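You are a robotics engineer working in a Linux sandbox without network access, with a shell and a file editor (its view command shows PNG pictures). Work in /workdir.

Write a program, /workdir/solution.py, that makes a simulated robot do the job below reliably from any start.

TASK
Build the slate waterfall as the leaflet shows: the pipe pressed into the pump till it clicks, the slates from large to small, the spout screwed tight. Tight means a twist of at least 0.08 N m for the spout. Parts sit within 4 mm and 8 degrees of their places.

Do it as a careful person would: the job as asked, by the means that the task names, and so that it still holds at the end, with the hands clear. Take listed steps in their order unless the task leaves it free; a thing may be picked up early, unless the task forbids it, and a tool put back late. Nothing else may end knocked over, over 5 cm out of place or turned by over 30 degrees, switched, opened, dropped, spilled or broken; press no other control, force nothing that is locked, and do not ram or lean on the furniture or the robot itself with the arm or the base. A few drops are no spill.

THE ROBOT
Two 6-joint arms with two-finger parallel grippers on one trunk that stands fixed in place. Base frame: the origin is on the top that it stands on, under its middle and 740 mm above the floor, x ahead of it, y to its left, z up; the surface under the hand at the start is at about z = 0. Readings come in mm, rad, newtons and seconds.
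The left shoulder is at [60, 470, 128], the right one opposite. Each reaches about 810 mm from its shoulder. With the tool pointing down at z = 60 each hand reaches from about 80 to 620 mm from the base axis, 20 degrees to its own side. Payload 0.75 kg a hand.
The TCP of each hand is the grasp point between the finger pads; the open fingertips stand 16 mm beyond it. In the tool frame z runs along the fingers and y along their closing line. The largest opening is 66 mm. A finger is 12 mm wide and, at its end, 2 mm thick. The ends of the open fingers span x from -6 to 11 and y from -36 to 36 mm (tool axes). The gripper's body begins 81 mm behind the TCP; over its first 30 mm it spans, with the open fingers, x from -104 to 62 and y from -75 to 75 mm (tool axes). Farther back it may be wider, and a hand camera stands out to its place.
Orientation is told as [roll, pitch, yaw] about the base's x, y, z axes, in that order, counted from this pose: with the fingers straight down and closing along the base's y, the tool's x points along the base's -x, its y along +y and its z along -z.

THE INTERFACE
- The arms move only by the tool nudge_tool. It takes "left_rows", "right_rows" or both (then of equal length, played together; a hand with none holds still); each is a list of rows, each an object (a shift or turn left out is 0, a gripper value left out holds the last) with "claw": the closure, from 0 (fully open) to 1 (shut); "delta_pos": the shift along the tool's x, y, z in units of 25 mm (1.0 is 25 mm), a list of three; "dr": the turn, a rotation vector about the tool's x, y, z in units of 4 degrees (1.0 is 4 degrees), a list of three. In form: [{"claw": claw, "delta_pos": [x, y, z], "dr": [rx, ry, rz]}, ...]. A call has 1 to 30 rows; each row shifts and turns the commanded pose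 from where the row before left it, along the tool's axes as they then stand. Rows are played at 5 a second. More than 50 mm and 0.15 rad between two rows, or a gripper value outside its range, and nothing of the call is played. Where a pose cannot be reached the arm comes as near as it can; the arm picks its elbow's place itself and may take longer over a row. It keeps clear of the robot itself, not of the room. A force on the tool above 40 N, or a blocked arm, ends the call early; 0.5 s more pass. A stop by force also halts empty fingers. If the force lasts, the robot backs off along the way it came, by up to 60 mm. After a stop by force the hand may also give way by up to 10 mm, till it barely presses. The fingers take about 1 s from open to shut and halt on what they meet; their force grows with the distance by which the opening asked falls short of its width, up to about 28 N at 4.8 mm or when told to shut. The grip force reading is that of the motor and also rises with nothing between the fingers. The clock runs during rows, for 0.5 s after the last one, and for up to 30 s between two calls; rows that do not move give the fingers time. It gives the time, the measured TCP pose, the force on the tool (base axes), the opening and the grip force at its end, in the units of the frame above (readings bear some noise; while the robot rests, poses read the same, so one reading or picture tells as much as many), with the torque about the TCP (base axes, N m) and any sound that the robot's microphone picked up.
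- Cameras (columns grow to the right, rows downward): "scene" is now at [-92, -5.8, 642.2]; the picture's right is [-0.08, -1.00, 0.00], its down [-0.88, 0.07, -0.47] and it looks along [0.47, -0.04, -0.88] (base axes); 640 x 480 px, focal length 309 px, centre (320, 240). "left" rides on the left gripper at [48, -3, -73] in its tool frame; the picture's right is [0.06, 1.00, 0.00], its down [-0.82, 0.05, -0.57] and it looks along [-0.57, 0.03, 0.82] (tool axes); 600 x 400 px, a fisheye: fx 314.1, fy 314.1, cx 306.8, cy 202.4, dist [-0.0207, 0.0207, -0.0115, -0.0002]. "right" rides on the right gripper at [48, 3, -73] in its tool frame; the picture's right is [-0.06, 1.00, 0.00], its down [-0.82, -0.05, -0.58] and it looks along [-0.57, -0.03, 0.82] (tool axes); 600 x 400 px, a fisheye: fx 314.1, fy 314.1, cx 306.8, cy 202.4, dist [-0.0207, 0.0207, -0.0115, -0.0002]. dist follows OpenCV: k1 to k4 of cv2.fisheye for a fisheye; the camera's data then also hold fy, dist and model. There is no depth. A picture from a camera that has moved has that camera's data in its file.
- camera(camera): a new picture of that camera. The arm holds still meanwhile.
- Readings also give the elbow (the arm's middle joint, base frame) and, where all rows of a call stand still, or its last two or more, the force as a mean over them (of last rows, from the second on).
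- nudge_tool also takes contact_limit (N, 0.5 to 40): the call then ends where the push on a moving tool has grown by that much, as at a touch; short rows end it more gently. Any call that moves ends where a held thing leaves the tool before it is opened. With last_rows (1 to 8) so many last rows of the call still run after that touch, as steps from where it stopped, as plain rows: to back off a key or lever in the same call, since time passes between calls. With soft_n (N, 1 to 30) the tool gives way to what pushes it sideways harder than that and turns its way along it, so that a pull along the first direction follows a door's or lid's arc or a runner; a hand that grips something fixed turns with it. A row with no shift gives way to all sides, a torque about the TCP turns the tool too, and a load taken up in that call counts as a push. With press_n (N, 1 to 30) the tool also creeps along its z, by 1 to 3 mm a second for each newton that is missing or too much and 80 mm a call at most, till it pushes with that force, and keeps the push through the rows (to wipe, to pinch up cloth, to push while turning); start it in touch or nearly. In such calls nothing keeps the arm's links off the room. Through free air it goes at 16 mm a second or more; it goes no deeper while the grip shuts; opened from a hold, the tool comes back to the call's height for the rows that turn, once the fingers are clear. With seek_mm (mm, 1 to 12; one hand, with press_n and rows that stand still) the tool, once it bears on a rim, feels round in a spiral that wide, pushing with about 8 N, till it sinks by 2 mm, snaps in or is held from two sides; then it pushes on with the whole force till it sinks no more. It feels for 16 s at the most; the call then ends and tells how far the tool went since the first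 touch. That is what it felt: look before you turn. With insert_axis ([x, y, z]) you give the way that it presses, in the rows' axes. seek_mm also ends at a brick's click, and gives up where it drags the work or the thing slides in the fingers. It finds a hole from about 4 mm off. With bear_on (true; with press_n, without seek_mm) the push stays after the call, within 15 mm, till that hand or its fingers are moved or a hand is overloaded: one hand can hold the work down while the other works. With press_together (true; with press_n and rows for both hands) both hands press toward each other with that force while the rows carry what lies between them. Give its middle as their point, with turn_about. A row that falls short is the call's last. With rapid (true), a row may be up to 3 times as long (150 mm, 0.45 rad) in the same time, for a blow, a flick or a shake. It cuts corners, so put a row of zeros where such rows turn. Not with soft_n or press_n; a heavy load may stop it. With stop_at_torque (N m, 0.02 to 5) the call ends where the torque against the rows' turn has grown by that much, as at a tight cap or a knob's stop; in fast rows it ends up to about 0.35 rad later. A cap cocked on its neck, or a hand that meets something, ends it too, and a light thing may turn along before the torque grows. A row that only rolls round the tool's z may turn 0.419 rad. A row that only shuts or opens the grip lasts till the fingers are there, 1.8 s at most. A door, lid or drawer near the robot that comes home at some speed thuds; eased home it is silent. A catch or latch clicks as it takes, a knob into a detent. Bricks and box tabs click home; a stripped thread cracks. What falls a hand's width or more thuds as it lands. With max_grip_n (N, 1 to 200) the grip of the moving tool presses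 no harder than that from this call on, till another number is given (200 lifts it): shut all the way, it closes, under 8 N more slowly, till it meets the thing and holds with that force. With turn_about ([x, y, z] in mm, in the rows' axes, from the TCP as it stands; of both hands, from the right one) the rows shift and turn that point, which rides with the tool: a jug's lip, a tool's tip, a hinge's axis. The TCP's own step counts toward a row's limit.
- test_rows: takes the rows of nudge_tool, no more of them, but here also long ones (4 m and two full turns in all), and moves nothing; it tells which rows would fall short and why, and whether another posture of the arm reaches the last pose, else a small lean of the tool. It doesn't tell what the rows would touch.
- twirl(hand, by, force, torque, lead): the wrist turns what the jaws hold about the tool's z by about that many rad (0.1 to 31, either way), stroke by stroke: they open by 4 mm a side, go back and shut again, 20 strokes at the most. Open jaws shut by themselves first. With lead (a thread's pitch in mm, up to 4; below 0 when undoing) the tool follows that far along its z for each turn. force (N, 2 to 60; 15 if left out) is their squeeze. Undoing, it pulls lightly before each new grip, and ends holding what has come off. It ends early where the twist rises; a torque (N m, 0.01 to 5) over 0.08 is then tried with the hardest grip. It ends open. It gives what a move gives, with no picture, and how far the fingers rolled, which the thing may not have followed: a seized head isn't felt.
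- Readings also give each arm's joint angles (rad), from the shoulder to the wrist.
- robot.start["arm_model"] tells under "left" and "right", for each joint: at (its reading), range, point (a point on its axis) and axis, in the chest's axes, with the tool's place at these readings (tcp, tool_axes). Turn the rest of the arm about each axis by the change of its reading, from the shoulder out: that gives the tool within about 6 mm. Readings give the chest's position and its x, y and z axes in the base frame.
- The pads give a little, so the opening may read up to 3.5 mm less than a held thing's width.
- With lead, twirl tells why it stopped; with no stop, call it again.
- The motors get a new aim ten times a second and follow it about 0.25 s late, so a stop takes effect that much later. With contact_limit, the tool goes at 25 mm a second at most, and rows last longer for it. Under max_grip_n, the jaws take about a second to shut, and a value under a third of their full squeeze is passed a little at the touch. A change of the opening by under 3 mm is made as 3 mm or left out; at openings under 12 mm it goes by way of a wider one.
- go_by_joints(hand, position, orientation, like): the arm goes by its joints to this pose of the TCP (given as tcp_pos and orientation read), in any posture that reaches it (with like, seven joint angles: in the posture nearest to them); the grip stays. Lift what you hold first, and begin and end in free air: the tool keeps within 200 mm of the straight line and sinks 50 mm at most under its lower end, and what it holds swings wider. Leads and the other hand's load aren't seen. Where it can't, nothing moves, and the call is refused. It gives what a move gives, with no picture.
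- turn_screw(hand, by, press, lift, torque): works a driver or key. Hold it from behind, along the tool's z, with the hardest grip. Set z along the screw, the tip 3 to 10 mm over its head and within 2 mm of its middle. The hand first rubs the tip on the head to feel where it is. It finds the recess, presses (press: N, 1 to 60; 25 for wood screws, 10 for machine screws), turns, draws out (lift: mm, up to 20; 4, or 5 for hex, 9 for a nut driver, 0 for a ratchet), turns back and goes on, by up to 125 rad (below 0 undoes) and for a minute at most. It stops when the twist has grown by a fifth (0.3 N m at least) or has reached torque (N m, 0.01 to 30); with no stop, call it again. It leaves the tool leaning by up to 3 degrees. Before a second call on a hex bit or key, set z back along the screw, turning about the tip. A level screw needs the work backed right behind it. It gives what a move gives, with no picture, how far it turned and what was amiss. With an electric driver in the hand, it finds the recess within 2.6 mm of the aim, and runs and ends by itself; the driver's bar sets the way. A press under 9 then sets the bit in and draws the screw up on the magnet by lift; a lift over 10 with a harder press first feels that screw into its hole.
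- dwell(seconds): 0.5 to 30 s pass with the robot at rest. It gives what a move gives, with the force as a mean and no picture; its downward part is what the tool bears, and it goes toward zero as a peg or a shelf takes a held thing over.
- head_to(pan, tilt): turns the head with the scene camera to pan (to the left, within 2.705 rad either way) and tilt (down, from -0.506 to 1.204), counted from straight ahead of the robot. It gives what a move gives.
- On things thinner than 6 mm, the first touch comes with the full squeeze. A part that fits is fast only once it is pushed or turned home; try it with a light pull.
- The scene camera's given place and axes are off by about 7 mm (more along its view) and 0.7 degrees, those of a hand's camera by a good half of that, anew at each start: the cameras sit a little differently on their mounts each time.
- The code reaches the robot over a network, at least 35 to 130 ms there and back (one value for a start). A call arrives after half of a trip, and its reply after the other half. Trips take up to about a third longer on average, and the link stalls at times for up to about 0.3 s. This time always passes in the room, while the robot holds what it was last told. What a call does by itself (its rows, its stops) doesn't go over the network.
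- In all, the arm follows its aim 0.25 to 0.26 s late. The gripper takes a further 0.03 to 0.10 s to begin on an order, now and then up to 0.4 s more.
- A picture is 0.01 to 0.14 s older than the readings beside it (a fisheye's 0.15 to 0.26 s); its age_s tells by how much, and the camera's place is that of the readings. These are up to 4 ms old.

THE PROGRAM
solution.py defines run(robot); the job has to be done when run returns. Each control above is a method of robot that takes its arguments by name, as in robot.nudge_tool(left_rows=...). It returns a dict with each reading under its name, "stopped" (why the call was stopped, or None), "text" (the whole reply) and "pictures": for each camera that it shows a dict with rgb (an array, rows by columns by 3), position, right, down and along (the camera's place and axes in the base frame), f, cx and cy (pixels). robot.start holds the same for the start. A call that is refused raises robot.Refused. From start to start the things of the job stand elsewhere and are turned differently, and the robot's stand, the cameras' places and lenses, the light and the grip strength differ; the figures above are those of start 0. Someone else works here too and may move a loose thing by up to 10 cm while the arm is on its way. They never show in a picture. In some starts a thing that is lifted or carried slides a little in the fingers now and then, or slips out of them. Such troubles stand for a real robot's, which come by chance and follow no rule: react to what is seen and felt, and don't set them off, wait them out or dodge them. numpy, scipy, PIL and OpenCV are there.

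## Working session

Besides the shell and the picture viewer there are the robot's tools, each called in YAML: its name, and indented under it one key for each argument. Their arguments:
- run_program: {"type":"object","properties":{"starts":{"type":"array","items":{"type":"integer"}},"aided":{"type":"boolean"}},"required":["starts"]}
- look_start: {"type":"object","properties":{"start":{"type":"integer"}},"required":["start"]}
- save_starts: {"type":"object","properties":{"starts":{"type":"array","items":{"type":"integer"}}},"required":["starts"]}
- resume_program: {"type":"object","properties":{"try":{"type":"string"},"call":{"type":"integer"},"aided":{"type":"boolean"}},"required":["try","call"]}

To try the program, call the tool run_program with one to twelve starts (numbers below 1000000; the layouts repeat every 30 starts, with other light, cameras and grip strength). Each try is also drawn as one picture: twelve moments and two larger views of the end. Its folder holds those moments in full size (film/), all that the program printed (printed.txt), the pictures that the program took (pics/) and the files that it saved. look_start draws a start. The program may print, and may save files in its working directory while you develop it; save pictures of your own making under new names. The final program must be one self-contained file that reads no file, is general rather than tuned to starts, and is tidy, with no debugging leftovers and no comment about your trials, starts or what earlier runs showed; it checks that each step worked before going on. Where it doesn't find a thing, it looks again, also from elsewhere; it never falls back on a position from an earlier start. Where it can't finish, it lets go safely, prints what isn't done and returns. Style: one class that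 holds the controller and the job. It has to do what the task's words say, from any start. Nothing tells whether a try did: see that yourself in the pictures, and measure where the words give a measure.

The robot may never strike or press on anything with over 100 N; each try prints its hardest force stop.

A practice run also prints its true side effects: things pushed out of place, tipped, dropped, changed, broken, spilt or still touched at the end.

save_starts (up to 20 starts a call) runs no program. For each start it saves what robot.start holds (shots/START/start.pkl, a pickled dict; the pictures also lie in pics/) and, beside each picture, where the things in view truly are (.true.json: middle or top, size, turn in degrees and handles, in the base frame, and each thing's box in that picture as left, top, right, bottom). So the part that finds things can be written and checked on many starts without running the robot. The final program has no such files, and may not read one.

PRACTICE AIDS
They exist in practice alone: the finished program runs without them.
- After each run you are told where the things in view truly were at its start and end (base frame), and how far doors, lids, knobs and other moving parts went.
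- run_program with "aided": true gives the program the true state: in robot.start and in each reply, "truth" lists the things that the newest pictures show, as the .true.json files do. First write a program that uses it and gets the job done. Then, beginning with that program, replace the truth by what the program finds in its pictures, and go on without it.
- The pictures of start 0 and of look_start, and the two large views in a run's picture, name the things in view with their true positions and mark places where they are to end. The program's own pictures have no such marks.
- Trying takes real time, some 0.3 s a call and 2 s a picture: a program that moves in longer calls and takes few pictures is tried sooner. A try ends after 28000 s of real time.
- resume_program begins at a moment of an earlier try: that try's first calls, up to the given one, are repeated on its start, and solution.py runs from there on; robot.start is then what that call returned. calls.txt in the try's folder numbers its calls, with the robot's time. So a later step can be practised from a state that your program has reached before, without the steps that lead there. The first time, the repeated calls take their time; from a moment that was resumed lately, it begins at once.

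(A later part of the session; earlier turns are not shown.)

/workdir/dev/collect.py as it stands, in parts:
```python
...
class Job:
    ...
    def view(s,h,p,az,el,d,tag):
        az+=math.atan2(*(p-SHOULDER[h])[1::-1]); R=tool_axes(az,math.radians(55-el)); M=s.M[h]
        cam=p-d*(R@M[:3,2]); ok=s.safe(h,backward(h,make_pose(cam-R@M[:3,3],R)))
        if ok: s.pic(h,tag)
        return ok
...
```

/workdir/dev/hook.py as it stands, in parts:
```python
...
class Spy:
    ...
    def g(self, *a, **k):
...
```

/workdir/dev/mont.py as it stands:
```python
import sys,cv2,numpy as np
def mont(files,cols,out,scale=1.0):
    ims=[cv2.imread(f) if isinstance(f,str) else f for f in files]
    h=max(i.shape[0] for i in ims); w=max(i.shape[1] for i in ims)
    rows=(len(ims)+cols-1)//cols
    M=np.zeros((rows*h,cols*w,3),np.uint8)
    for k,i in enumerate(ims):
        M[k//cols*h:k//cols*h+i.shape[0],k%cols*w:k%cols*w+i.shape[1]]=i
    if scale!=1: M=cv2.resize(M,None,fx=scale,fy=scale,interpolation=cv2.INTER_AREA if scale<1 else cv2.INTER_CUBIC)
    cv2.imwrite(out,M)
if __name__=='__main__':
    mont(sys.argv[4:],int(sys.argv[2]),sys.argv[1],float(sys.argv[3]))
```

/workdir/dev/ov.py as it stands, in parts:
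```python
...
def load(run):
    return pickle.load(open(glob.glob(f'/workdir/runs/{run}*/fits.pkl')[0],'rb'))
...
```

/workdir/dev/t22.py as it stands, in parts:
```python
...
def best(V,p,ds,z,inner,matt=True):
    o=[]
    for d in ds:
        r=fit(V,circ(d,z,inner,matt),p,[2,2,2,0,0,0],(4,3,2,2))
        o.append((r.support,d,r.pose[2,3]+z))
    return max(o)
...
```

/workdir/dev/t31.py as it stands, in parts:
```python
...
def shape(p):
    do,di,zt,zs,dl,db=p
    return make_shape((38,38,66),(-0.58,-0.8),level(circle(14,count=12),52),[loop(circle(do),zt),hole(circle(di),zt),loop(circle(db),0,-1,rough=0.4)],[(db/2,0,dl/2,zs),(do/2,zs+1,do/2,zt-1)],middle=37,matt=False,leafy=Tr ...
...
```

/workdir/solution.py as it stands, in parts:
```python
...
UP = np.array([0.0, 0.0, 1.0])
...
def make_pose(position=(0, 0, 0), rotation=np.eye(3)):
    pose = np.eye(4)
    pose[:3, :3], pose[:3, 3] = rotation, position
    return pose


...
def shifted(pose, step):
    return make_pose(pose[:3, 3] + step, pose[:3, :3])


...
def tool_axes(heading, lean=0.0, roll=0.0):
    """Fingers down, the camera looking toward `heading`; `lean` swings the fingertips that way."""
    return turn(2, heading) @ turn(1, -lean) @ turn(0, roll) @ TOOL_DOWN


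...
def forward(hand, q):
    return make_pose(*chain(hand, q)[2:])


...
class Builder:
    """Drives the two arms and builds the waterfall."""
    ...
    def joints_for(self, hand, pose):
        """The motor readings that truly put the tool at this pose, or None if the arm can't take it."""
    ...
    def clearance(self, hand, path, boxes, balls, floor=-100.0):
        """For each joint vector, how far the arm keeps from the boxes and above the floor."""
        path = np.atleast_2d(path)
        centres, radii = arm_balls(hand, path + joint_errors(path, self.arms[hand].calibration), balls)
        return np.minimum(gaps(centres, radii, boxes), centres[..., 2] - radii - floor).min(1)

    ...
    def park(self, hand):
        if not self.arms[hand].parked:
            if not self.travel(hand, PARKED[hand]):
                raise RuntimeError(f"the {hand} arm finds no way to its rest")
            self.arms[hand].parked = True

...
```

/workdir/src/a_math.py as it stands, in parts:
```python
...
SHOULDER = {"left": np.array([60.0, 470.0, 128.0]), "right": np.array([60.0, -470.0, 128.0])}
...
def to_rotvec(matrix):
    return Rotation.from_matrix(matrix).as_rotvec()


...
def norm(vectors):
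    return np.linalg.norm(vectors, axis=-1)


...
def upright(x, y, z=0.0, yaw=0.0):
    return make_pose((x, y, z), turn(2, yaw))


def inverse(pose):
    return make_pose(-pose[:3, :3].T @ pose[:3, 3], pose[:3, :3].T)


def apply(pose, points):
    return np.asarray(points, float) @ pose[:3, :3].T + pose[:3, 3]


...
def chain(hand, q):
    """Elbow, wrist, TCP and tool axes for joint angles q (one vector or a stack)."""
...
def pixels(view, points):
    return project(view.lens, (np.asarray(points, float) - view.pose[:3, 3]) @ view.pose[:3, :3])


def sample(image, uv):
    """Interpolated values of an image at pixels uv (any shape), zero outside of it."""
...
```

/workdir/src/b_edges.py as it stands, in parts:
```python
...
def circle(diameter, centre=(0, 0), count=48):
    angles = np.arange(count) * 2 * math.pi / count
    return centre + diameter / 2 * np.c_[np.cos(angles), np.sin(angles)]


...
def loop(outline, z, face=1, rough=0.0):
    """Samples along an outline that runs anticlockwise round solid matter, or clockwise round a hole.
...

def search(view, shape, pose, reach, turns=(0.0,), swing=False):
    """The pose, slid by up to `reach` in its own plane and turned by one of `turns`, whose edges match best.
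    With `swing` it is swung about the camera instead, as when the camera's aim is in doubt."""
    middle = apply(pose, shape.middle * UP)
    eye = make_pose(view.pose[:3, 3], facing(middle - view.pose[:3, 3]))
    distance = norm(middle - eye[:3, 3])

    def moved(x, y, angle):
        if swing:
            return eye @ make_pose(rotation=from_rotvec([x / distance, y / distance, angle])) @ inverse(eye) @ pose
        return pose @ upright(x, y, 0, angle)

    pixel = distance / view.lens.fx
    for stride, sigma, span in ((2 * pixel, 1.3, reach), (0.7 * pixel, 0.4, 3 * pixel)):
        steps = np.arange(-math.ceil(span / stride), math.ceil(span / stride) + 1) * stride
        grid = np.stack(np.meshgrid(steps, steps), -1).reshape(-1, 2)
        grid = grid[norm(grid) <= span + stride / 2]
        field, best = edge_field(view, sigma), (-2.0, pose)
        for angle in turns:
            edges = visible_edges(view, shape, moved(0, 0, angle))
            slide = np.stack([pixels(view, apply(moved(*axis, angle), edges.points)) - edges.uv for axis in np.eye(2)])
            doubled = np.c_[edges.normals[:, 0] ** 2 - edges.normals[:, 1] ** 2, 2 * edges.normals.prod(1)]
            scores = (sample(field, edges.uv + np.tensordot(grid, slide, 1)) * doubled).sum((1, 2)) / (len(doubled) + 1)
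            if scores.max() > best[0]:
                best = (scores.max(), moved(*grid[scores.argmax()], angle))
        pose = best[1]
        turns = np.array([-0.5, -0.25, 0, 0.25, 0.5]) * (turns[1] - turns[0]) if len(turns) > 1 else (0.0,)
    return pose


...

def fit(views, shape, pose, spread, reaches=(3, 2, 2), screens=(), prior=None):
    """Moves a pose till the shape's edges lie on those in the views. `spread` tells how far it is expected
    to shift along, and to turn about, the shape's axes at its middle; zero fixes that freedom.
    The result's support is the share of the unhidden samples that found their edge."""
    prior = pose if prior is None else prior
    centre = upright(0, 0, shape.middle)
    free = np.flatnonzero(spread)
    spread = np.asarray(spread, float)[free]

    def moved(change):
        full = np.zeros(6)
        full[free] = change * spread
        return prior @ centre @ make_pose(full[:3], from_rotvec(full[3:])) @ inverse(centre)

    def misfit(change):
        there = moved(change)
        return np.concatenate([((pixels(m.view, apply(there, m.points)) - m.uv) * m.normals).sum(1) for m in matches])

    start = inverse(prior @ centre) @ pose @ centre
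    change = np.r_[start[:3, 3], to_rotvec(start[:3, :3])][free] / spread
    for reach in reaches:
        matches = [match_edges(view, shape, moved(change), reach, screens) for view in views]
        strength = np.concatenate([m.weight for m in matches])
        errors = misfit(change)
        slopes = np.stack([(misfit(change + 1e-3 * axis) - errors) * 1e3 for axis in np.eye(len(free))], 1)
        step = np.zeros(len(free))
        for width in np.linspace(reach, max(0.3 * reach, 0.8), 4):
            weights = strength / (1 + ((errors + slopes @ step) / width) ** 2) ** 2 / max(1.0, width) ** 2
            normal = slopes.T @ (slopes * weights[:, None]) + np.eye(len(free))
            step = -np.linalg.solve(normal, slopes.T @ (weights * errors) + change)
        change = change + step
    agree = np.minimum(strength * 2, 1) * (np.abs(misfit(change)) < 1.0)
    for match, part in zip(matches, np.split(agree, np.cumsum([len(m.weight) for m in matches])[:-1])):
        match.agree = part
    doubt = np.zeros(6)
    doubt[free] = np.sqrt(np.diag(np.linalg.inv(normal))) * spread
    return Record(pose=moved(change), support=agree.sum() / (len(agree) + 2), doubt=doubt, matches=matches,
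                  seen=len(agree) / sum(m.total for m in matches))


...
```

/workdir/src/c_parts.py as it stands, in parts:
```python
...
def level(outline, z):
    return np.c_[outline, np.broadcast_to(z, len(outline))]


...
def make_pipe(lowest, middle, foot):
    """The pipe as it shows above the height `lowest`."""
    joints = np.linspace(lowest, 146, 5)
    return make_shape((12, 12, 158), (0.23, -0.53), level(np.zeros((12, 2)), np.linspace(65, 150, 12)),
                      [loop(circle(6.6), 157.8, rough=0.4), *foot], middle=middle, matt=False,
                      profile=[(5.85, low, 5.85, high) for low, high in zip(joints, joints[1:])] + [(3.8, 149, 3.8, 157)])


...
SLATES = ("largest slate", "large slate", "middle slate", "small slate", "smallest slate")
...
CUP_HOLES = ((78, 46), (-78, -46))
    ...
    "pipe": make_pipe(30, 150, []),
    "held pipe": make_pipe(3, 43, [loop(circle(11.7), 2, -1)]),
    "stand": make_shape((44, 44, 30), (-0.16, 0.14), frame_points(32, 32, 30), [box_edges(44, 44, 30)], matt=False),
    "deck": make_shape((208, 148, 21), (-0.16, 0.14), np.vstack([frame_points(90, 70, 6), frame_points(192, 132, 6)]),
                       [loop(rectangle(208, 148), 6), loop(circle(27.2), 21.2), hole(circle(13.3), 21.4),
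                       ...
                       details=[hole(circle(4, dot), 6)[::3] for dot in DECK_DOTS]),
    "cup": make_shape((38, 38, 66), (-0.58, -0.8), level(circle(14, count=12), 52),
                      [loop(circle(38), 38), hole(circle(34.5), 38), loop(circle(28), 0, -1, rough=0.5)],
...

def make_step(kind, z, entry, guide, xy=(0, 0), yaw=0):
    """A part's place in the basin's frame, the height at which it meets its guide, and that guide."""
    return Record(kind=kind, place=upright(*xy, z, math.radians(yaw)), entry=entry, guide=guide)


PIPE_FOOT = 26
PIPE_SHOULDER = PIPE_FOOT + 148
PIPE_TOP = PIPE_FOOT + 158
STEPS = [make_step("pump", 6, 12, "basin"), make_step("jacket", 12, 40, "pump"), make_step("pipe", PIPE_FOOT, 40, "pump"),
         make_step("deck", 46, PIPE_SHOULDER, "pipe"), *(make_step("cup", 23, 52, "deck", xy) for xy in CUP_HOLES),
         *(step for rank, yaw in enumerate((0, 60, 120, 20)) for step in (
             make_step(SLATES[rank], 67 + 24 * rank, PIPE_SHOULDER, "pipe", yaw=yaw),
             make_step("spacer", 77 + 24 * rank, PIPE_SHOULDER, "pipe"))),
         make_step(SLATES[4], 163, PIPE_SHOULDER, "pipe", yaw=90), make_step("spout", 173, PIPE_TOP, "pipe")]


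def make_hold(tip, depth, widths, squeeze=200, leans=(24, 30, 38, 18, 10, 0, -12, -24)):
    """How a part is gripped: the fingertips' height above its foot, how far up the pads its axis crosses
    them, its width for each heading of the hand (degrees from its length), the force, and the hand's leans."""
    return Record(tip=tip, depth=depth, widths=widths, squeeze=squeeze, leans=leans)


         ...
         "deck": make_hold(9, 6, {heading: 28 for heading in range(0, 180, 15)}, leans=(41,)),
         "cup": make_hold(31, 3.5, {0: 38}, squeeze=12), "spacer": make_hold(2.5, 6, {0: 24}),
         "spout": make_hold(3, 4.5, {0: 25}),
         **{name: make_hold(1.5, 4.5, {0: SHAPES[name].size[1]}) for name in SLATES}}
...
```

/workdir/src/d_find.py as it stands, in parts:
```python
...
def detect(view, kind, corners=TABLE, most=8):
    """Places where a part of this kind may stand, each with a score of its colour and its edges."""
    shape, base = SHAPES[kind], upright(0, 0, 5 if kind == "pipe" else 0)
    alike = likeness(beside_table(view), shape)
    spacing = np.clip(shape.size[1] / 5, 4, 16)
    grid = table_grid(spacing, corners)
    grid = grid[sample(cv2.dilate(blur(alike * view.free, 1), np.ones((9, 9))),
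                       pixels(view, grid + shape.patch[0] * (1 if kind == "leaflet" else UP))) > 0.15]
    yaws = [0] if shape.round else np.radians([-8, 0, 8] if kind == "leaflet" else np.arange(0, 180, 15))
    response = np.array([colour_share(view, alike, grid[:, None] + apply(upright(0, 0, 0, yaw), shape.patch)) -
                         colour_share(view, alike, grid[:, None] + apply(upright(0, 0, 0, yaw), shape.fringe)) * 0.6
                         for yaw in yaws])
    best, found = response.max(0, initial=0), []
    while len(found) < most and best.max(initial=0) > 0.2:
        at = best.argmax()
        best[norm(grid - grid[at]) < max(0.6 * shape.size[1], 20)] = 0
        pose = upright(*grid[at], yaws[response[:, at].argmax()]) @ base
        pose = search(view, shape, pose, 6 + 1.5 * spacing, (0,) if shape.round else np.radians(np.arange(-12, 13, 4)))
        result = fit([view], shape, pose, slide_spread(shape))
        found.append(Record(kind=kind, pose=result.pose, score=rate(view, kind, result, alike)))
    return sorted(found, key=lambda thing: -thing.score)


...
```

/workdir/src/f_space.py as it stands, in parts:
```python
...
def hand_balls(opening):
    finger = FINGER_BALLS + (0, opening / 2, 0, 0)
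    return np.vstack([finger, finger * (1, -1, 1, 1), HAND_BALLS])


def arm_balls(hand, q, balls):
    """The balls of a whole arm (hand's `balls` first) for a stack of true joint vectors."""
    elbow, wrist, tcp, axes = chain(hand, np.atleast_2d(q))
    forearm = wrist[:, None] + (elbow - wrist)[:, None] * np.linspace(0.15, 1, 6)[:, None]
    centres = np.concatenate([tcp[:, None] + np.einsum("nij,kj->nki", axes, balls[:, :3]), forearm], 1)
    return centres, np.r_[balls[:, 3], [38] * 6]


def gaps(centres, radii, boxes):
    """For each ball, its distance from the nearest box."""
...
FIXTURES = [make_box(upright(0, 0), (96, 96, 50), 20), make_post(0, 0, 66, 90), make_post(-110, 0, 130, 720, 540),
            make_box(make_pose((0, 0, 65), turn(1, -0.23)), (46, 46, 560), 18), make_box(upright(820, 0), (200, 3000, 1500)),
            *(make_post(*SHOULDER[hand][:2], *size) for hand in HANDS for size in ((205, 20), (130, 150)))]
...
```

View /workdir/view/a.png

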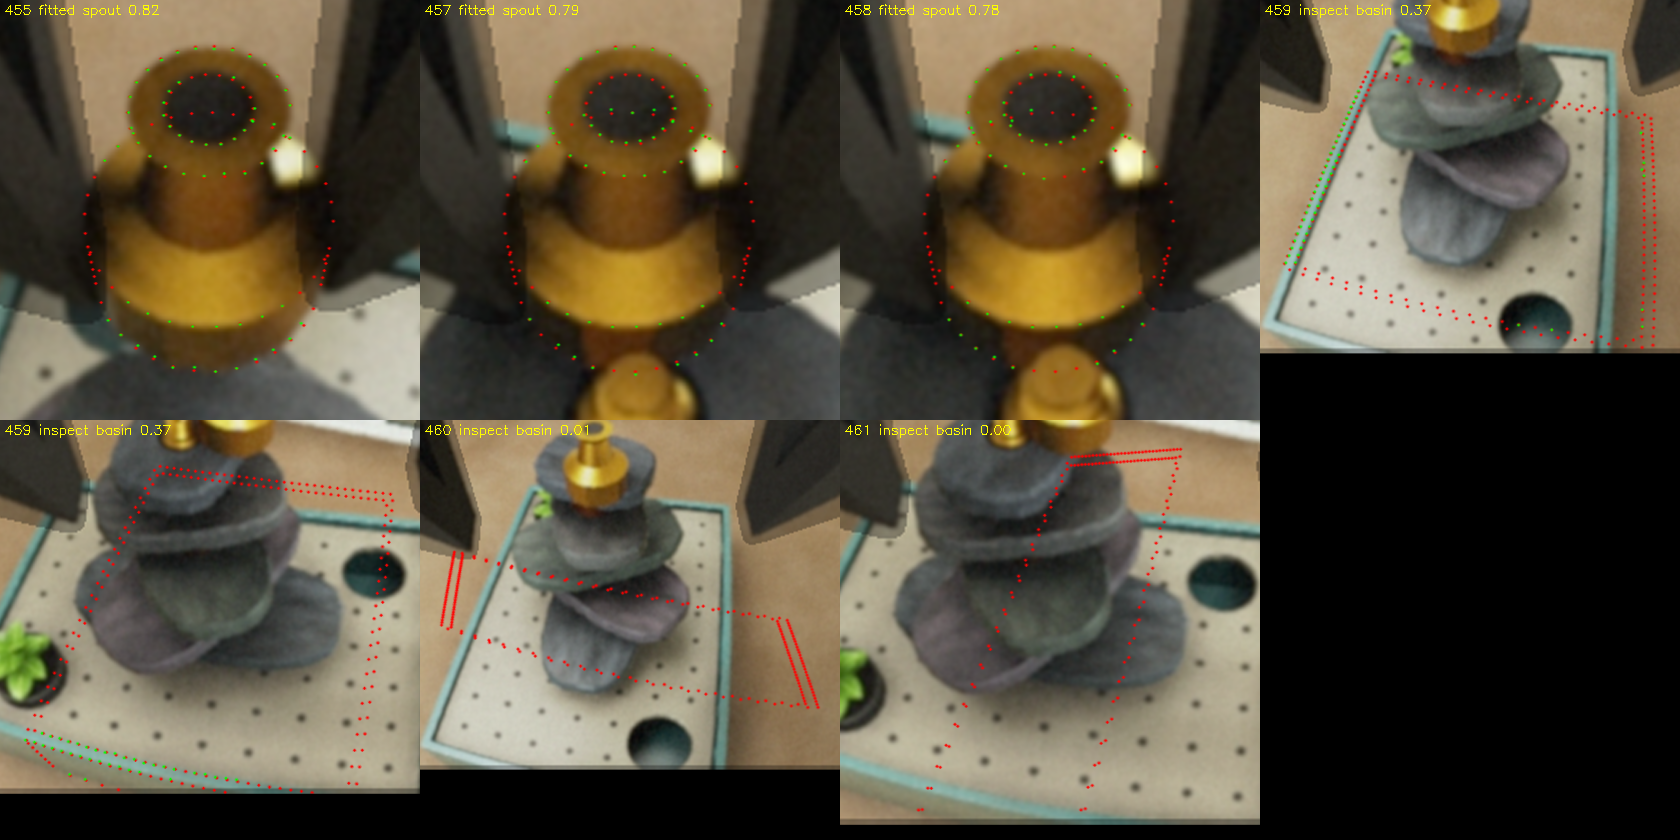

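```bash
cd /workdir; grep -h -E "measure cup|confirm.* cup|grasp cup" runs/040_start6*/log.txt | cut -c1-170; grep -h "measure" runs/040_start6*/log.txt | awk '{k=$4; s=($5=="sup")?$6:$7; if(!(k in m)||s<m[k])m[k]=s; t[k]+=s; n[k]++} END{for(k in m) print k, m[k], t[k]/n[k], n[k]}'; grep -l "would meet" runs/040_start6*/log.txt
```

```text
 490 confirm -> True right cup (350.5 -505.5 0.0 y0.0 t0.0) 1.73 #141 true plant cup [349.0, -509.0, 33.0] y-8
 514 fit#147 grasp cup sup 0.77 seen 0.61 moved [-0.3 -0.5  0.9] [0. 0. 0.]
 570 fit#159 measure cup sup 0.53 seen 0.20 moved [-0.5 -1.4 -0.5] [ 0.1 -0.1 -0. ] rel (-75.8 -46.7 22.1 y45.1 t0.5)
 576 confirm -> True right cup (161.0 -339.1 0.0 y0.0 t0.0) 1.68 #164 true plant cup [161.0, -342.0, 33.0] y-166
 588 fit#165 grasp cup sup 0.84 seen 0.41 moved [-0.2 -0.3  1. ] [0. 0. 0.]
 652 fit#195 measure cup sup 0.67 seen 0.32 moved [-0.2  1.5 -0.7] [-0.1  0.2  0. ] rel (76.7 46.0 23.0 y134.9 t0.5)
 485 confirm -> False right cup (574.7 -409.2 0.0 y0.0 t0.0) 0.67 #171 true plant cup [556.0, -411.0, 33.0] y120
 490 confirm -> True right cup (442.2 -258.6 0.0 y0.0 t0.0) 1.54 #178 true plant cup [436.0, -257.0, 33.0] y-176
 509 fit#184 grasp cup sup 0.75 seen 0.46 moved [0.1 0.2 1. ] [0. 0. 0.]
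 567 fit#214 measure cup sup 0.78 seen 0.13 moved [0.6 0.3 1.1] [-0.2 -0.   0. ] rel (80.5 45.3 24.0 y-44.9 t0.8)
 490 confirm -> True right cup (537.5 -237.3 0.0 y0.0 t0.0) 1.56 #160 true plant cup [534.0, -237.0, 33.0] y-16
 510 fit#166 grasp cup sup 0.71 seen 0.63 moved [-0.3  1.4 -0.3] [0. 0. 0.]
 563 fit#187 measure cup sup 0.83 seen 0.15 moved [-1.7  0.1 -0.1] [-0.1  0.1 -0. ] rel (-76.9 -45.5 22.9 y45.2 t0.3)
 567 confirm -> True right cup (375.6 -186.7 0.0 y0.0 t0.0) 1.54 #193 true plant cup [372.0, -187.0, 33.0] y-172
 575 fit#194 grasp cup sup 0.71 seen 0.52 moved [0.2 0.1 0.1] [0. 0. 0.]
 625 confirm -> False left cup (125.6 3.3 0.0 y89.9 t0.0) 2.00 #197 true plant cup [123.0, 4.0, 33.0] y-127
 501 confirm -> True right cup (445.0 -313.5 0.0 y0.0 t0.0) 1.58 #160 true plant cup [443.0, -316.0, 33.0] y4
 520 fit#166 grasp cup sup 0.64 seen 0.61 moved [ 0.8 -0.7 -0.3] [0. 0. 0.]
 541 confirm -> True right cup (442.2 -317.0 0.0 y0.0 t0.0) 1.55 #171 true plant cup [442.0, -318.0, 33.0] y20
 548 fit#172 grasp cup sup 0.59 seen 0.64 moved [ 2.2  0.9 -0.5] [0. 0. 0.]
 569 confirm -> False right cup (443.3 -316.1 0.0 y0.0 t0.0) 3.00 #173
 574 confirm -> True right cup (199.5 -313.3 0.0 y0.0 t0.0) 1.59 #177 true plant cup [198.0, -313.0, 33.0] y149
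 581 fit#178 grasp cup sup 0.81 seen 0.54 moved [1.7 1.8 0.3] [0. 0. 0.]
 632 fit#208 measure cup sup 0.51 seen 0.22 moved [-3.4  0.3 -3.5] [-0.2 -0.2 -0. ] rel (-76.1 -45.1 18.2 y-44.9 t0.6)
 926 confirm -> False right cup (364.0 -632.5 0.0 y0.0 t0.0) 0.53 #209
 930 confirm -> False right cup (303.4 -619.0 0.0 y0.0 t0.0) 0.48 #210
1216 fit#220 measure cup sup 0.57 seen 0.35 moved [ 1.4 -0.8 -3.9] [-0. -0.  0.] rel (-75.6 -46.7 14.3 y-44.9 t0.6)
smallest 0.75 0.776667 3
spacer 0.80 0.884706 17
small 0.76 0.786667 3
pipe 0.53 0.791379 58
pump 0.84 0.895 8
stopped 3 6.2 5
large 0.71 0.815 6
middle 0.48 0.714 5
pick arm 0 3
deck 0.32 0.941321 53
cup 0.51 0.648333 6
largest 0.82 0.884 5
jacket 0.91 0.9425 4
runs/040_start62/log.txt
```

```bash
cd /workdir/dev; python3 ov.py 040_start62 171 178 184 040_start64 193 197 040_start65 171 172 173
```

```text
(no output)
```

View /workdir/view/a.png

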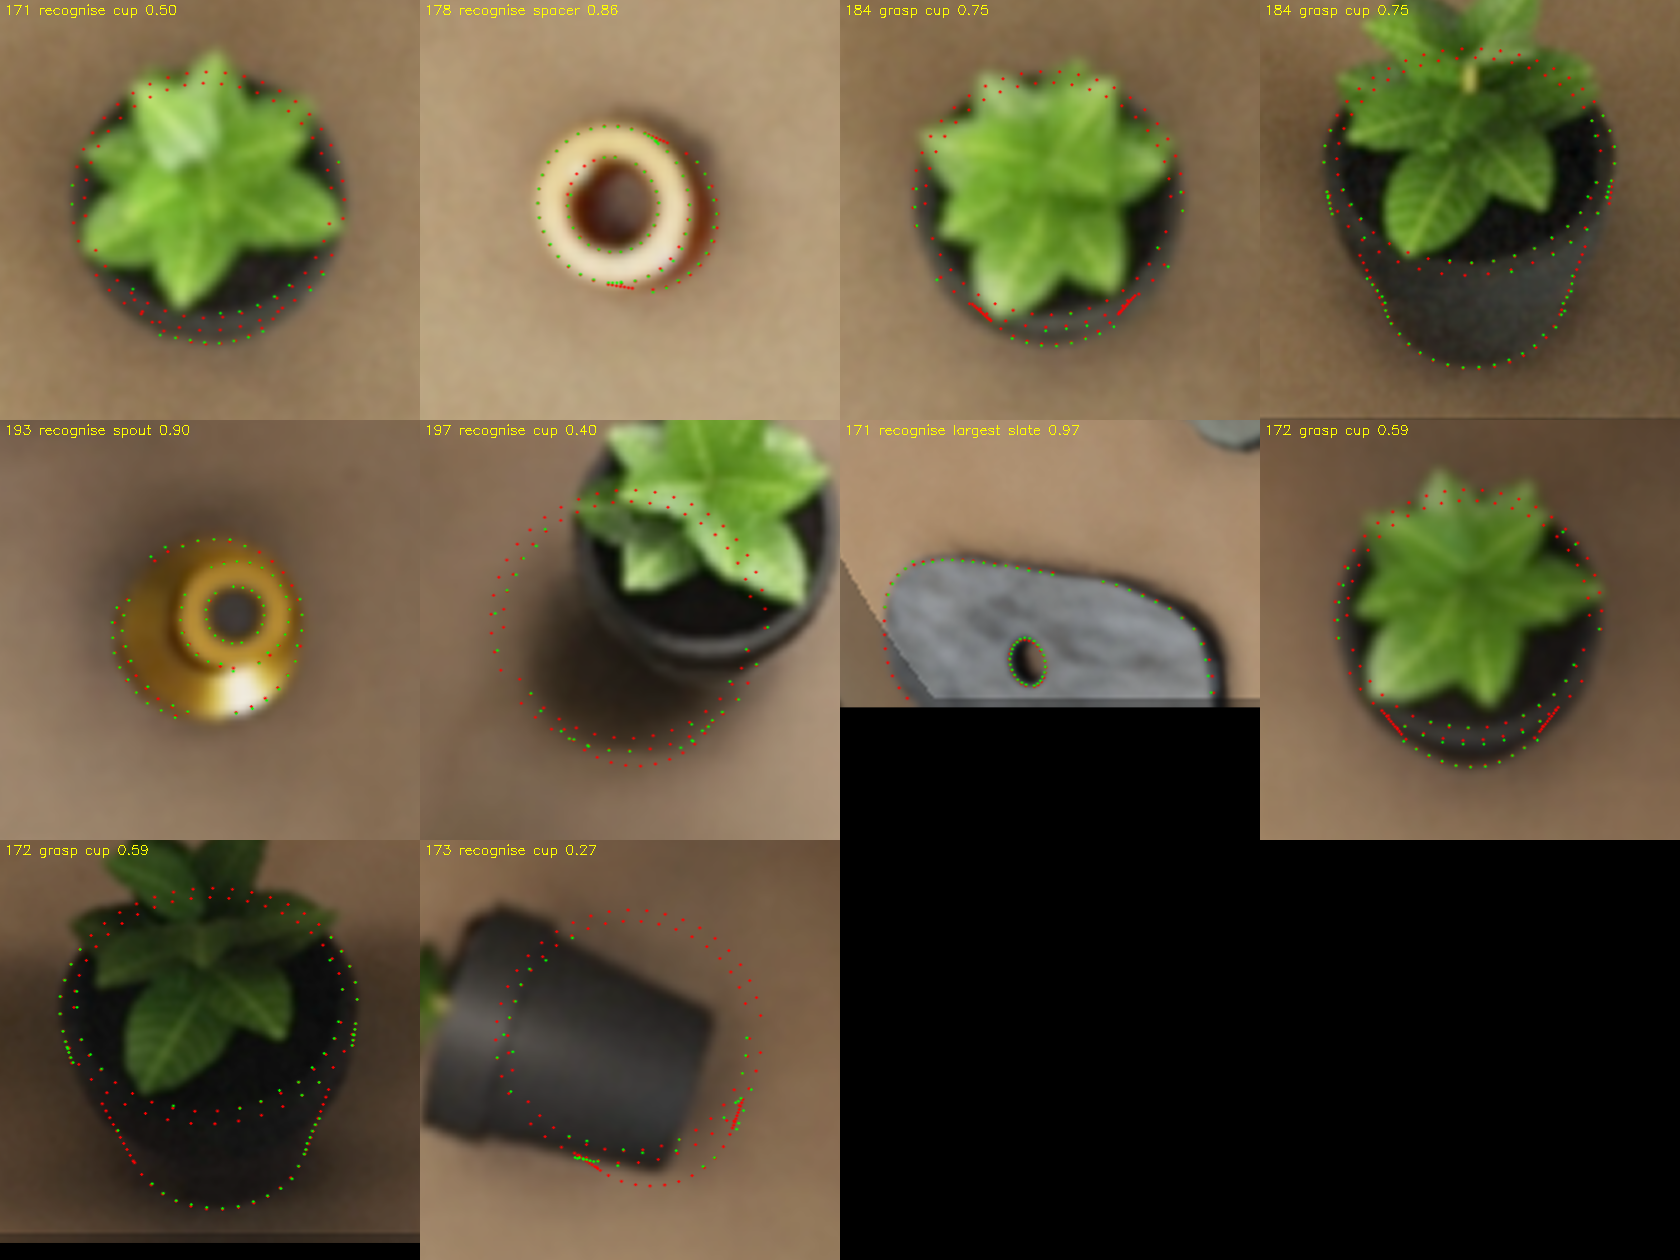

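```bash
cd /workdir; cp -r src src_040; python3 - <<'EOF'
import re
def sub(path, old, new, count=1):
    s=open(path).read()
    assert s.count(old)>=1, (path, old)
    open(path,'w').write(s.replace(old,new,count))
B='src/b_edges.py'
sub(B,'''def search(view, shape, pose, reach, turns=(0.0,), swing=False):
    """The pose, slid by up to `reach` in its own plane and turned by one of `turns`, whose edges match best.
    With `swing` it is swung about the camera instead, as when the camera's aim is in doubt."""''',
'''def search(view, shape, pose, reach, turns=(0.0,), swing=False, alike=None):
    """The pose, slid by up to `reach` in its own plane and turned by one of `turns`, whose edges match best.
    With `swing` it is swung about the camera instead, as when the camera's aim is in doubt.
    The colour counts too if `alike` tells for each pixel how well it has the shape's."""''')
sub(B,'''    pixel = distance / view.lens.fx
''','''    def on_grid(points, angle):
        here, *slid = (pixels(view, apply(moved(*axis, angle), points)) for axis in ((0, 0), (1, 0), (0, 1)))
        return here + np.tensordot(grid, slid - here, 1)

    pixel = distance / view.lens.fx
''')
sub(B,'''            slide = np.stack([pixels(view, apply(moved(*axis, angle), edges.points)) - edges.uv for axis in np.eye(2)])
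''','')
sub(B,'''            scores = (sample(field, edges.uv + np.tensordot(grid, slide, 1)) * doubled).sum((1, 2)) / (len(doubled) + 1)
''','''            scores = (sample(field, on_grid(edges.points, angle)) * doubled).sum((1, 2)) / (len(doubled) + 1)
            if alike is not None:
                scores += 0.3 * sample(alike, on_grid(shape.patch, angle)).mean(1)
''')
sub(B,'''def fit(views, shape, pose, spread, reaches=(3, 2, 2), screens=(), prior=None):
    """Moves a pose till the shape's edges lie on those in the views. `spread` tells how far it is expected
    to shift along, and to turn about, the shape's axes at its middle; zero fixes that freedom.
    The result's support is the share of the unhidden samples that found their edge."""
    prior = pose if prior is None else prior
    centre = upright(0, 0, shape.middle)
''','''def fit(views, shape, pose, spread, reaches=(3, 2, 2), screens=()):
    """Moves a pose till the shape's edges lie on those in the views. `spread` tells how far it is expected
    to shift along, and to turn about, the shape's axes at its middle; zero fixes that freedom.
    The result's support is the share of the unhidden samples that found their edge."""
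    centre = upright(0, 0, shape.middle)
''')
sub(B,'return prior @ centre @ make_pose','return pose @ centre @ make_pose')
sub(B,'''    start = inverse(prior @ centre) @ pose @ centre
    change = np.r_[start[:3, 3], to_rotvec(start[:3, :3])][free] / spread
''','''    change = np.zeros(len(free))
''')
sub(B,'''    doubt = np.zeros(6)
    doubt[free] = np.sqrt(np.diag(np.linalg.inv(normal))) * spread
    return Record(pose=moved(change), support=agree.sum() / (len(agree) + 2), doubt=doubt, matches=matches,
''','''    return Record(pose=moved(change), support=agree.sum() / (len(agree) + 2), matches=matches,
''')
D='src/d_find.py'
sub(D,'''        pose = search(view, shape, pose, 6 + 1.5 * spacing, (0,) if shape.round else np.radians(np.arange(-12, 13, 4)))
''','''        turns = (0,) if shape.round else np.radians(np.arange(-12, 13, 4))
        pose = search(view, shape, pose, 6 + 1.5 * spacing, turns, alike=alike)
''')
C='src/c_parts.py'
sub(C,'''level(circle(14, count=12), 52),''','''level(np.vstack([circle(10, count=6), circle(22, count=12)]), 52),''')
sub(C,'''    "held pipe": make_pipe(3, 43, [loop(circle(11.7), 2, -1)]),
''','''    "held pipe": make_pipe(3, 43, [loop(circle(11.7), 2, -1)]),
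    "built pipe": make_pipe(18, 0, []),
''')
sub(C,'''def make_step(kind, z, entry, guide, xy=(0, 0), yaw=0):
    """A part's place in the basin's frame, the height at which it meets its guide, and that guide."""
    return Record(kind=kind, place=upright(*xy, z, math.radians(yaw)), entry=entry, guide=guide)
''','''def make_step(kind, z, entry, guide, xy=(0, 0), yaw=0, proud=0.0):
    """A part's place in the basin's frame, the height at which it meets its guide, and that guide.
    The hand lowers it to `rest`; it sinks, or is pressed or screwed down, for the last `proud` mm."""
    return Record(kind=kind, place=upright(*xy, z, math.radians(yaw)), entry=entry, guide=guide, rest=z + proud)
''')
s=open(C).read()
a=s.index('STEPS = ['); b=s.index('def make_hold')
s=s[:a]+'''STEPS = [make_step("pump", 6, 12, "basin"), make_step("jacket", 12, 40, "pump"),
         make_step("pipe", PIPE_FOOT, 40, "pump", proud=1.2), make_step("deck", 46, PIPE_SHOULDER, "pipe"),
         *(make_step("cup", 23, 52, "deck", xy, proud=7) for xy in CUP_HOLES),
         *(step for rank, yaw in enumerate((0, 60, 120, 20)) for step in (
             make_step(SLATES[rank], 67 + 24 * rank, PIPE_SHOULDER, "pipe", yaw=yaw),
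             make_step("spacer", 77 + 24 * rank, PIPE_SHOULDER, "pipe"))),
         make_step(SLATES[4], 163, PIPE_SHOULDER, "pipe", yaw=90), make_step("spout", 173, PIPE_TOP, "pipe", proud=7)]
INTO_STAND = make_step("pipe", 5, 30, "stand")


'''+s[b:]
s=s.replace('"cup": make_hold(31, 3.5, {0: 38}, squeeze=12)','"cup": make_hold(22, 10.5, {0: 38}, squeeze=15)').replace('"spout": make_hold(3, 4.5, {0: 25})','"spout": make_hold(1.5, 5, {0: 25})')
open(C,'w').write(s)
EOF
grep -n "doubt\b" src/*.py | grep -v make_site | head; python3 - <<'EOF'
import json,math
out=[]
for s in range(30):
    for c in ['scene','left','right']:
        T=[t for t in json.load(open(f'/workdir/shots/{s}/pics/000_{c}.true.json'))['things'] if 'waterfall basin'==t['name']]
        if T: x,y=T[0]['centre'][:2]; out.append((round(math.hypot(x-60,470-abs(y))),s,x,y)); break
print(sorted(out))
EOF
grep -B3 -A1 "would meet" runs/040_start62/log.txt | cut -c1-260
```

```text
src/b_edges.py:94:    With `swing` it is swung about the camera instead, as when the camera's aim is in doubt.
src/e_adjust.py:7:    return Record(place=place, prior=place.copy(), spread=np.array([doubt, doubt, 0.2, doubt / 100]))
src/g_job.py:345:        """The best fit of the basin near this pose, in a view whose own pose is in doubt."""
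[(332, 7, 217.0, 177.0), (385, 6, 335.0, 201.0), (390, 28, 256.0, 133.0), (391, 15, 385.0, 252.0), (407, 17, 320.0, 157.0), (415, 1, 310.0, 139.0), (419, 13, 206.0, 77.0), (422, 5, 316.0, 134.0), (437, 11, 310.0, 112.0), (452, 23, 305.0, 90.0), (454, 24, 299.0, 84.0), (455, 21, 272.0, 67.0), (458, 29, 204.0, 35.0), (465, 16, 323.0, 87.0), (476, 0, 178.0, 9.0), (477, 22, 306.0, 61.0), (477, 27, 247.0, -31.0), (480, 9, 299.0, 54.0), (483, 25, 345.0, 80.0), (492, 18, 307.0, 45.0), (500, 4, 327.0, -47.0), (510, 8, 324.0, -34.0), (511, 2, 286.0, 12.0), (513, 20, 270.0, -2.0), (521, 12, 305.0, -10.0), (521, 26, 305.0, -10.0), (522, 10, 300.0, 7.0), (533, 3, 328.0, -9.0), (535, 14, 320.0, 2.0), (541, 19, 374.0, 29.0)]
1715 confirm -> True right spacer (51.5 -291.0 0.0 y0.0 t0.0) 1.67 #322 true spacer [46.0, -291.0, 7.0] y81
1715 pick spacer right lean 24 w 24 cost 1.6 from (51.5 -291.0 0.0 y0.0 t0.0) to (292.0 13.1 125.0 y64.3 t0.0)
1724 fit#323 grasp spacer sup 0.79 seen 1.00 moved [-0.  -0.2 -0. ] [0. 0. 0.]
1731 REPLY nudge_tool None ["right hand out of reach, approached as far as the arm can: row 1 (row 1: the arm would meet the robot's body; short by 5.0 mm and 0.017 rad)"]
1731 steps 49:-0.2,0.0,0.3|3 39:-0.4,-0.4,0.5|3 31:0.0,-0.6,-0.3|2 24:0.3,0.1,-0.5|2 18:-0.4,-0.1,-0.0|2 13:-0.0,0.6,1.0|2 9:0.3,-0.1,4.7|2
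--
1872 confirm -> True right spacer (176.4 -326.2 0.0 y0.0 t0.0) 1.86 #389 true spacer [171.0, -325.0, 7.0] y-16
1872 pick spacer right lean 18 w 24 cost 1.5 from (176.4 -326.2 0.0 y75.0 t0.0) to (291.3 11.6 149.0 y64.3 t0.0)
1879 fit#390 grasp spacer sup 0.81 seen 1.00 moved [-0.2  0.4  0.3] [0. 0. 0.]
1885 REPLY nudge_tool None ["right hand out of reach, approached as far as the arm can: row 1 (row 1: the arm would meet the robot's body; short by 6.0 mm and 0.0 rad)"]
1886 REPLY nudge_tool None ["right hand out of reach, approached as far as the arm can: row 1 (row 1: the arm would meet the robot's body; short by 5.0 mm and 0.0 rad)"]
1886 steps 49:-0.8,-0.2,0.4|2 39:-0.6,-0.3,-0.0|2 31:-0.5,-0.9,-0.1|3 24:0.3,-0.5,-0.2|2 18:0.2,-0.4,1.8|4 13:0.1,-0.5,6.6|2 9:-0.0,-0.6,10.5|3
```

```bash
cd /workdir/dev; cat > sc.py <<'EOF'
from lib import *
S=pickle.load(open('/workdir/runs/040_start62/steps.pkl','rb'))
for r in S:
    if 1728<r['t']<1732 or 1883<r['t']<1887:
        for key in ('q','aim'):
            q=r[key]; c,rad=arm_balls(r['hand'],q,hand_balls(40)); g=gaps(c,rad,FIXTURES)[0]
            e,w,t,_=chain(r['hand'],q); sh=SHOULDER[r['hand']]
            print(r['t'],key,np.degrees(q).round(0),'gap',g.min().round(1),g.argmin(),'wrist r,z',norm((w-sh)[:2]).round(),(w-sh)[2].round(),'miss',r['miss'][2].round(1))
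EOF
python3 sc.py; ls; grep -l test_rows *.py
```

```text
1728.7 q [118. -11. 149. -26.  58. 133.] gap 37.3 14 wrist r,z 202.0 83.0 miss -0.0
1728.7 aim [117. -11. 149. -26.  58. 133.] gap 37.8 14 wrist r,z 202.0 83.0 miss -0.0
1729.4 q [118. -10. 149. -26.  57. 133.] gap 37.6 14 wrist r,z 203.0 79.0 miss 1.0
1729.4 aim [117. -10. 149. -26.  57. 134.] gap 37.4 14 wrist r,z 203.0 78.0 miss 1.0
1730.2 q [118. -10. 149. -26.  57. 133.] gap 37.0 14 wrist r,z 202.0 79.0 miss 4.7
1730.2 aim [118.  -9. 150. -27.  56. 135.] gap 36.8 14 wrist r,z 203.0 73.0 miss 4.7
1883.8 q [ 40. -29. 160.  17.  37. -49.] gap 28.7 19 wrist r,z 131.0 94.0 miss 1.8
1883.8 aim [ 41. -29. 161.  18.  36. -50.] gap 29.4 19 wrist r,z 132.0 92.0 miss 1.8
1884.5 q [ 40. -29. 160.  17.  37. -49.] gap 28.6 19 wrist r,z 131.0 94.0 miss 6.6
1884.5 aim [ 41. -27. 161.  19.  34. -51.] gap 29.2 19 wrist r,z 132.0 86.0 miss 6.6
1885.3 q [ 40. -29. 160.  17.  37. -49.] gap 28.5 19 wrist r,z 131.0 94.0 miss 10.5
1885.3 aim [ 41. -26. 162.  20.  33. -52.] gap 28.4 19 wrist r,z 131.0 81.0 miss 10.5
base_explore.py
basinfits.pkl
cal1.pkl
cal2.pkl
cal3.pkl
collect.py
exp1.py
exp2.py
exp3.py
exp4.py
exp5.py
fitm.py
fitm2.py
hook.py
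kin.py
kin0.py
lib.py
lst.py
mont.py
motion_test.py
ov.py
pnpdeck.py
sc.py
scan.py
shapes0.py
showlog.py
t1.py
t10.py
t11.py
t12.py
t13.py
t14.py
t15.py
t16.py
t17.py
t18.py
t19.py
t2.py
t20.py
t21.py
t22.py
t3.py
t30.py
t31.py
t32.py
t33.py
t34.py
t35.py
t36.py
t37.py
t4.py
t40.py
t41.py
t5.py
t5b.py
t6.py
t7.py
t8.py
t9.py
views.pkl
```

```bash
cd /workdir; cat > dev/exp6.py <<'EOF'
def run(robot):
    B=Builder(robot); rng=np.random.default_rng(1); out=[]; hand="right"; n=0
    B.park("left")
    while len(out)<420:
        xy=(rng.uniform(-10,300),rng.uniform(-680,60)); pose=make_pose((*xy,rng.choice([9,9,25,45])),tool_axes(rng.uniform(-3.14,3.14),math.radians(rng.choice([24,30,38,18,10,0,-12,-24,41]))))
        q=B.joints_for(hand,pose); q2=B.joints_for(hand,shifted(pose,120*UP))
        if q is None or q2 is None: continue
        g=B.clearance(hand,q,FIXTURES,hand_balls(45))[0]
        if not 2<g<75: continue
        steps=[inverse(forward(hand,B.arms[hand].aim))@shifted(pose,120*UP), inverse(shifted(pose,120*UP))@pose]
        rows=[{"delta_pos":(s[:3,3]/25).tolist(),"dr":(to_rotvec(s[:3,:3])/math.radians(4)).tolist()} for s in steps]
        try: r=robot.test_rows(right_rows=rows)
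        except robot.Refused as e: r={"text":"REF "+str(e)}
        out.append((q,pose,r["text"]))
        if len(out)<4: print(r["text"][:600])
    pickle.dump(out,open("sc.pkl","wb"))
EOF
cat src/[a-z]_*.py dev/hook.py dev/exp6.py > solution.py
```

```text
(no output)
```

run_program:
  starts: [0]
  aided: true

```text
start 0: the program ran to its end; ended at 27 s after 421 calls; force stops 0; side effects: none; picture: runs/041_start0/film.png
truly, at the start (base frame, mm): waterfall basin middle [178.0, 9.0, 28.0], turned 2.0 degrees; cordless pump middle [396.0, 75.0, 17.0], turned -100.0 degrees; filter jacket middle [35.0, 168.0, 13.0], turned -119.0 degrees; basin deck middle [334.0, 295.0, 11.0], turned -90.0 degrees; largest slate middle [189.0, -203.0, 5.0], turned -84.0 degrees; spacer middle [347.0, -129.0, 7.0], turned -92.0 degrees; large slate middle [414.0, -182.0, 5.0], turned -84.0 degrees; spacer middle [355.0, -453.0, 7.0], turned 47.0 degrees; middle slate middle [386.0, -47.0, 5.0], turned 47.0 degrees; spacer middle [357.0, -303.0, 7.0], turned -123.0 degrees; small slate middle [31.0, -131.0, 5.0], turned -117.0 degrees; spacer middle [438.0, -363.0, 7.0], turned -86.0 degrees; smallest slate middle [276.0, -313.0, 5.0], turned 160.0 degrees; plant cup middle [161.0, -342.0, 33.0], turned -166.0 degrees; plant cup middle [349.0, -509.0, 33.0], turned -8.0 degrees; riser pipe middle [158.0, 322.0, 84.0], turned -101.0 degrees
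truly, at the end (base frame, mm): waterfall basin middle [178.0, 9.0, 28.0], turned 2.0 degrees; cordless pump middle [396.0, 75.0, 17.0], turned -100.0 degrees; filter jacket middle [35.0, 168.0, 13.0], turned -119.0 degrees; basin deck middle [334.0, 295.0, 11.0], turned -90.0 degrees; largest slate middle [189.0, -203.0, 5.0], turned -84.0 degrees; spacer middle [347.0, -129.0, 7.0], turned -92.0 degrees; large slate middle [414.0, -182.0, 5.0], turned -84.0 degrees; spacer middle [355.0, -453.0, 7.0], turned 47.0 degrees; middle slate middle [386.0, -47.0, 5.0], turned 47.0 degrees; spacer middle [357.0, -303.0, 7.0], turned -123.0 degrees; small slate middle [31.0, -131.0, 5.0], turned -117.0 degrees; spacer middle [438.0, -363.0, 7.0], turned -86.0 degrees; smallest slate middle [276.0, -313.0, 5.0], turned 160.0 degrees; plant cup middle [161.0, -342.0, 33.0], turned -166.0 degrees; plant cup middle [349.0, -509.0, 33.0], turned -8.0 degrees; riser pipe middle [158.0, 322.0, 84.0], turned -101.0 degrees
every row is in reach
right hand would fall short: row 1, 2 (row 1: joint 6 at its end (1 is at the shoulder); short by 118.0 mm and 0.977 rad; another posture of the arm reaches the last pose)
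every row is in reach
```

```bash
cd /workdir/dev; cat > sc.py <<'EOF'
from lib import *
import re,collections
O=pickle.load(open('/workdir/runs/041_start0/sc.pkl','rb'))
print(collections.Counter(re.sub(r'[\d.]+','#',t)[:95] for q,p,t in O).most_common(8))
rows=[]
for q,p,t in O:
    c,rad=arm_balls('right',q,hand_balls(45)); G=np.array([gaps(c,rad,[b])[0] for b in FIXTURES]); f,b=np.unravel_index(G.argmin(),G.shape)
    e,w,_,_=chain('right',q); sh=SHOULDER['right']
    ok='every row' in t; body='body' in t or 'itself' in t
    if ok or body: rows.append((f,G.min(),ok,b,p[:3,3],np.degrees(q),re.findall(r'row (\d)',t)[:1],re.findall(r'by ([\d.]+) mm',t)))
for f in sorted({r[0] for r in rows}):
    R=sorted([r for r in rows if r[0]==f],key=lambda r:r[1])
    print('fixture',f,' '.join('%s%.0f'%('' if r[2] else 'X',r[1]) for r in R))
for r in rows:
    if not r[2] and r[1]>25: print(r[0],round(r[1]),r[3],r[4].round(),r[5].round(),r[6],r[7])
EOF
python3 sc.py
```

```text
[('every row is in reach', 259), ("right hand would fall short: row # (row #: the arm would meet the robot's body; short by # mm a", 83), ('right hand would fall short: row #, # (row #: joint # at its end (# is at the shoulder); short ', 63), ("right hand would fall short: row #, # (row #: the arm would meet the robot's body; short by # m", 14), ("right hand would fall short: row #, # (row #: the arm can't take that pose from this posture; s", 1)]
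fixture 0 X4 4 X4 X6 X6 X7 11 13 21 22 23 23 23 25 26 34 36 37 38 40 41 42 47 50 51 52 53 55 60 62 63 63 66 68 70 70 70 74
fixture 1 X2 6 16 20 20 22 24 30 32 32 41 42 43 48 49 51 57 59 65 71 73
fixture 3 X3 4 X5 8 11 16 22 22 23 31 34 34 35 37 41 41 46 54 56 68 70 71
fixture 7 X2 3 X4 4 X6 X7 X7 X8 X9 X9 X9 X9 X9 X9 X10 X10 X10 X10 X11 X11 11 12 12 13 X13 X13 X13 14 X14 X14 15 16 X16 17 17 X17 X19 X19 X20 21 21 X23 24 24 24 X24 X25 25 X25 25 27 28 28 X29 29 30 X31 31 32 32 32 32 X34 34 34 34 X35 35 35 X36 36 36 37 37 37 38 38 38 39 39 39 39 40 40 40 40 40 40 40 40 41 42 X43 44 44 45 45 45 45 45 46 46 46 47 47 47 48 48 49 49 49 49 50 51 51 52 52 53 53 54 54 54 54 55 55 56 56 57 X57 57 58 58 59 59 59 59 60 60 60 61 62 62 62 62 63 63 64 64 64 65 65 65 65 65 66 66 66 66 67 68 68 68 68 68 68 68 69 70 70 72 72 72 72 73 73 73 73 74 74 74 75 75
fixture 8 X3 X3 X4 X4 X5 X6 X7 X7 X7 X8 X8 X9 X9 X10 X12 X12 X12 X12 X13 X13 X13 X14 X15 X17 X18 X18 X18 X18 19 X22 22 X22 X22 X22 X23 X23 24 X24 X24 X25 X26 26 26 X27 X27 X28 30 X31 X31 X31 X31 32 32 35 X35 X35 X35 37 38 38 38 38 39 39 X41 X45 45 46 46 46 46 49 49 50 52 52 53 53 53 54 54 54 55 56 57 58 60 61 61 62 65 69 74
7 36 7 [  13. -629.    9.] [-92.  -2. 145. -14.  59. 158.] ['1'] ['211.0']
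7 57 9 [   1. -653.    9.] [-91.  -0. 142. -19.  57. 150.] ['1'] ['231.0']
8 31 19 [ 228. -468.    9.] [ -6. -23. 161.  10.  34. -41.] ['2'] ['16.0']
7 35 11 [   2. -301.    9.] [109. -15. 153.   0.  42.  71.] ['2'] ['9.0']
8 27 18 [ 235. -532.   45.] [ -45.  -20.  153.   30.   54. -114.] ['2'] ['14.0']
7 25 19 [ 122. -665.    9.] [-105.  -15.  168.   79.   34. -133.] ['2'] ['15.0']
8 31 18 [  46. -652.    9.] [-114.  -13.  155.   27.   43. -115.] ['2'] ['46.0']
8 35 14 [  34. -660.   45.] [-58.  -9. 152. -44.  63. 140.] ['1'] ['149.0']
8 35 18 [ 258. -415.    9.] [ -11.  -15.  162.   56.   34. -115.] ['2'] ['5.0']
8 35 18 [   5. -273.    9.] [  80.  -16.  162.   57.   33. -113.] ['2'] ['5.0']
7 31 11 [ 216. -540.    9.] [-24. -17. 155.   0.  42. 129.] ['2'] ['36.0']
8 26 18 [  51. -653.    9.] [-117.  -19.  162.   41.   35. -103.] ['2'] ['44.0']
8 41 18 [  62. -663.    9.] [-114.   -9.  153.   34.   46. -126.] ['2'] ['24.0']
8 31 14 [ 119. -650.    9.] [-53. -13. 154. -27.  42. 112.] ['2'] ['13.0']
8 31 23 [  26. -680.    9.] [-117.  -16.  159.   43.   29.   88.] ['1'] ['204.0']
7 43 19 [  -6. -642.    9.] [-119.  -18.  157.   13.   35.  -59.] ['1'] ['206.0']
8 45 14 [  22. -676.    9.] [-63.  -1. 154. -56.  51. 146.] ['1'] ['216.0']
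7 25 4 [ 121. -305.    9.] [ 83. -15. 155. -18.  43. -73.] ['2'] ['11.0']
8 27 19 [ 207. -444.   45.] [ 10. -29. 155.   0.  55.  40.] ['2'] ['19.0']
7 34 7 [  15. -633.   25.] [-80.   6. 139. -22.  73. 161.] ['1'] ['223.0']
8 28 18 [ 214. -509.   45.] [-24. -32. 157.  11.  50. -61.] ['2'] ['11.0']
7 29 10 [  42. -308.   25.] [129.   2. 145. -28.  69. 156.] ['2'] ['25.0']
```

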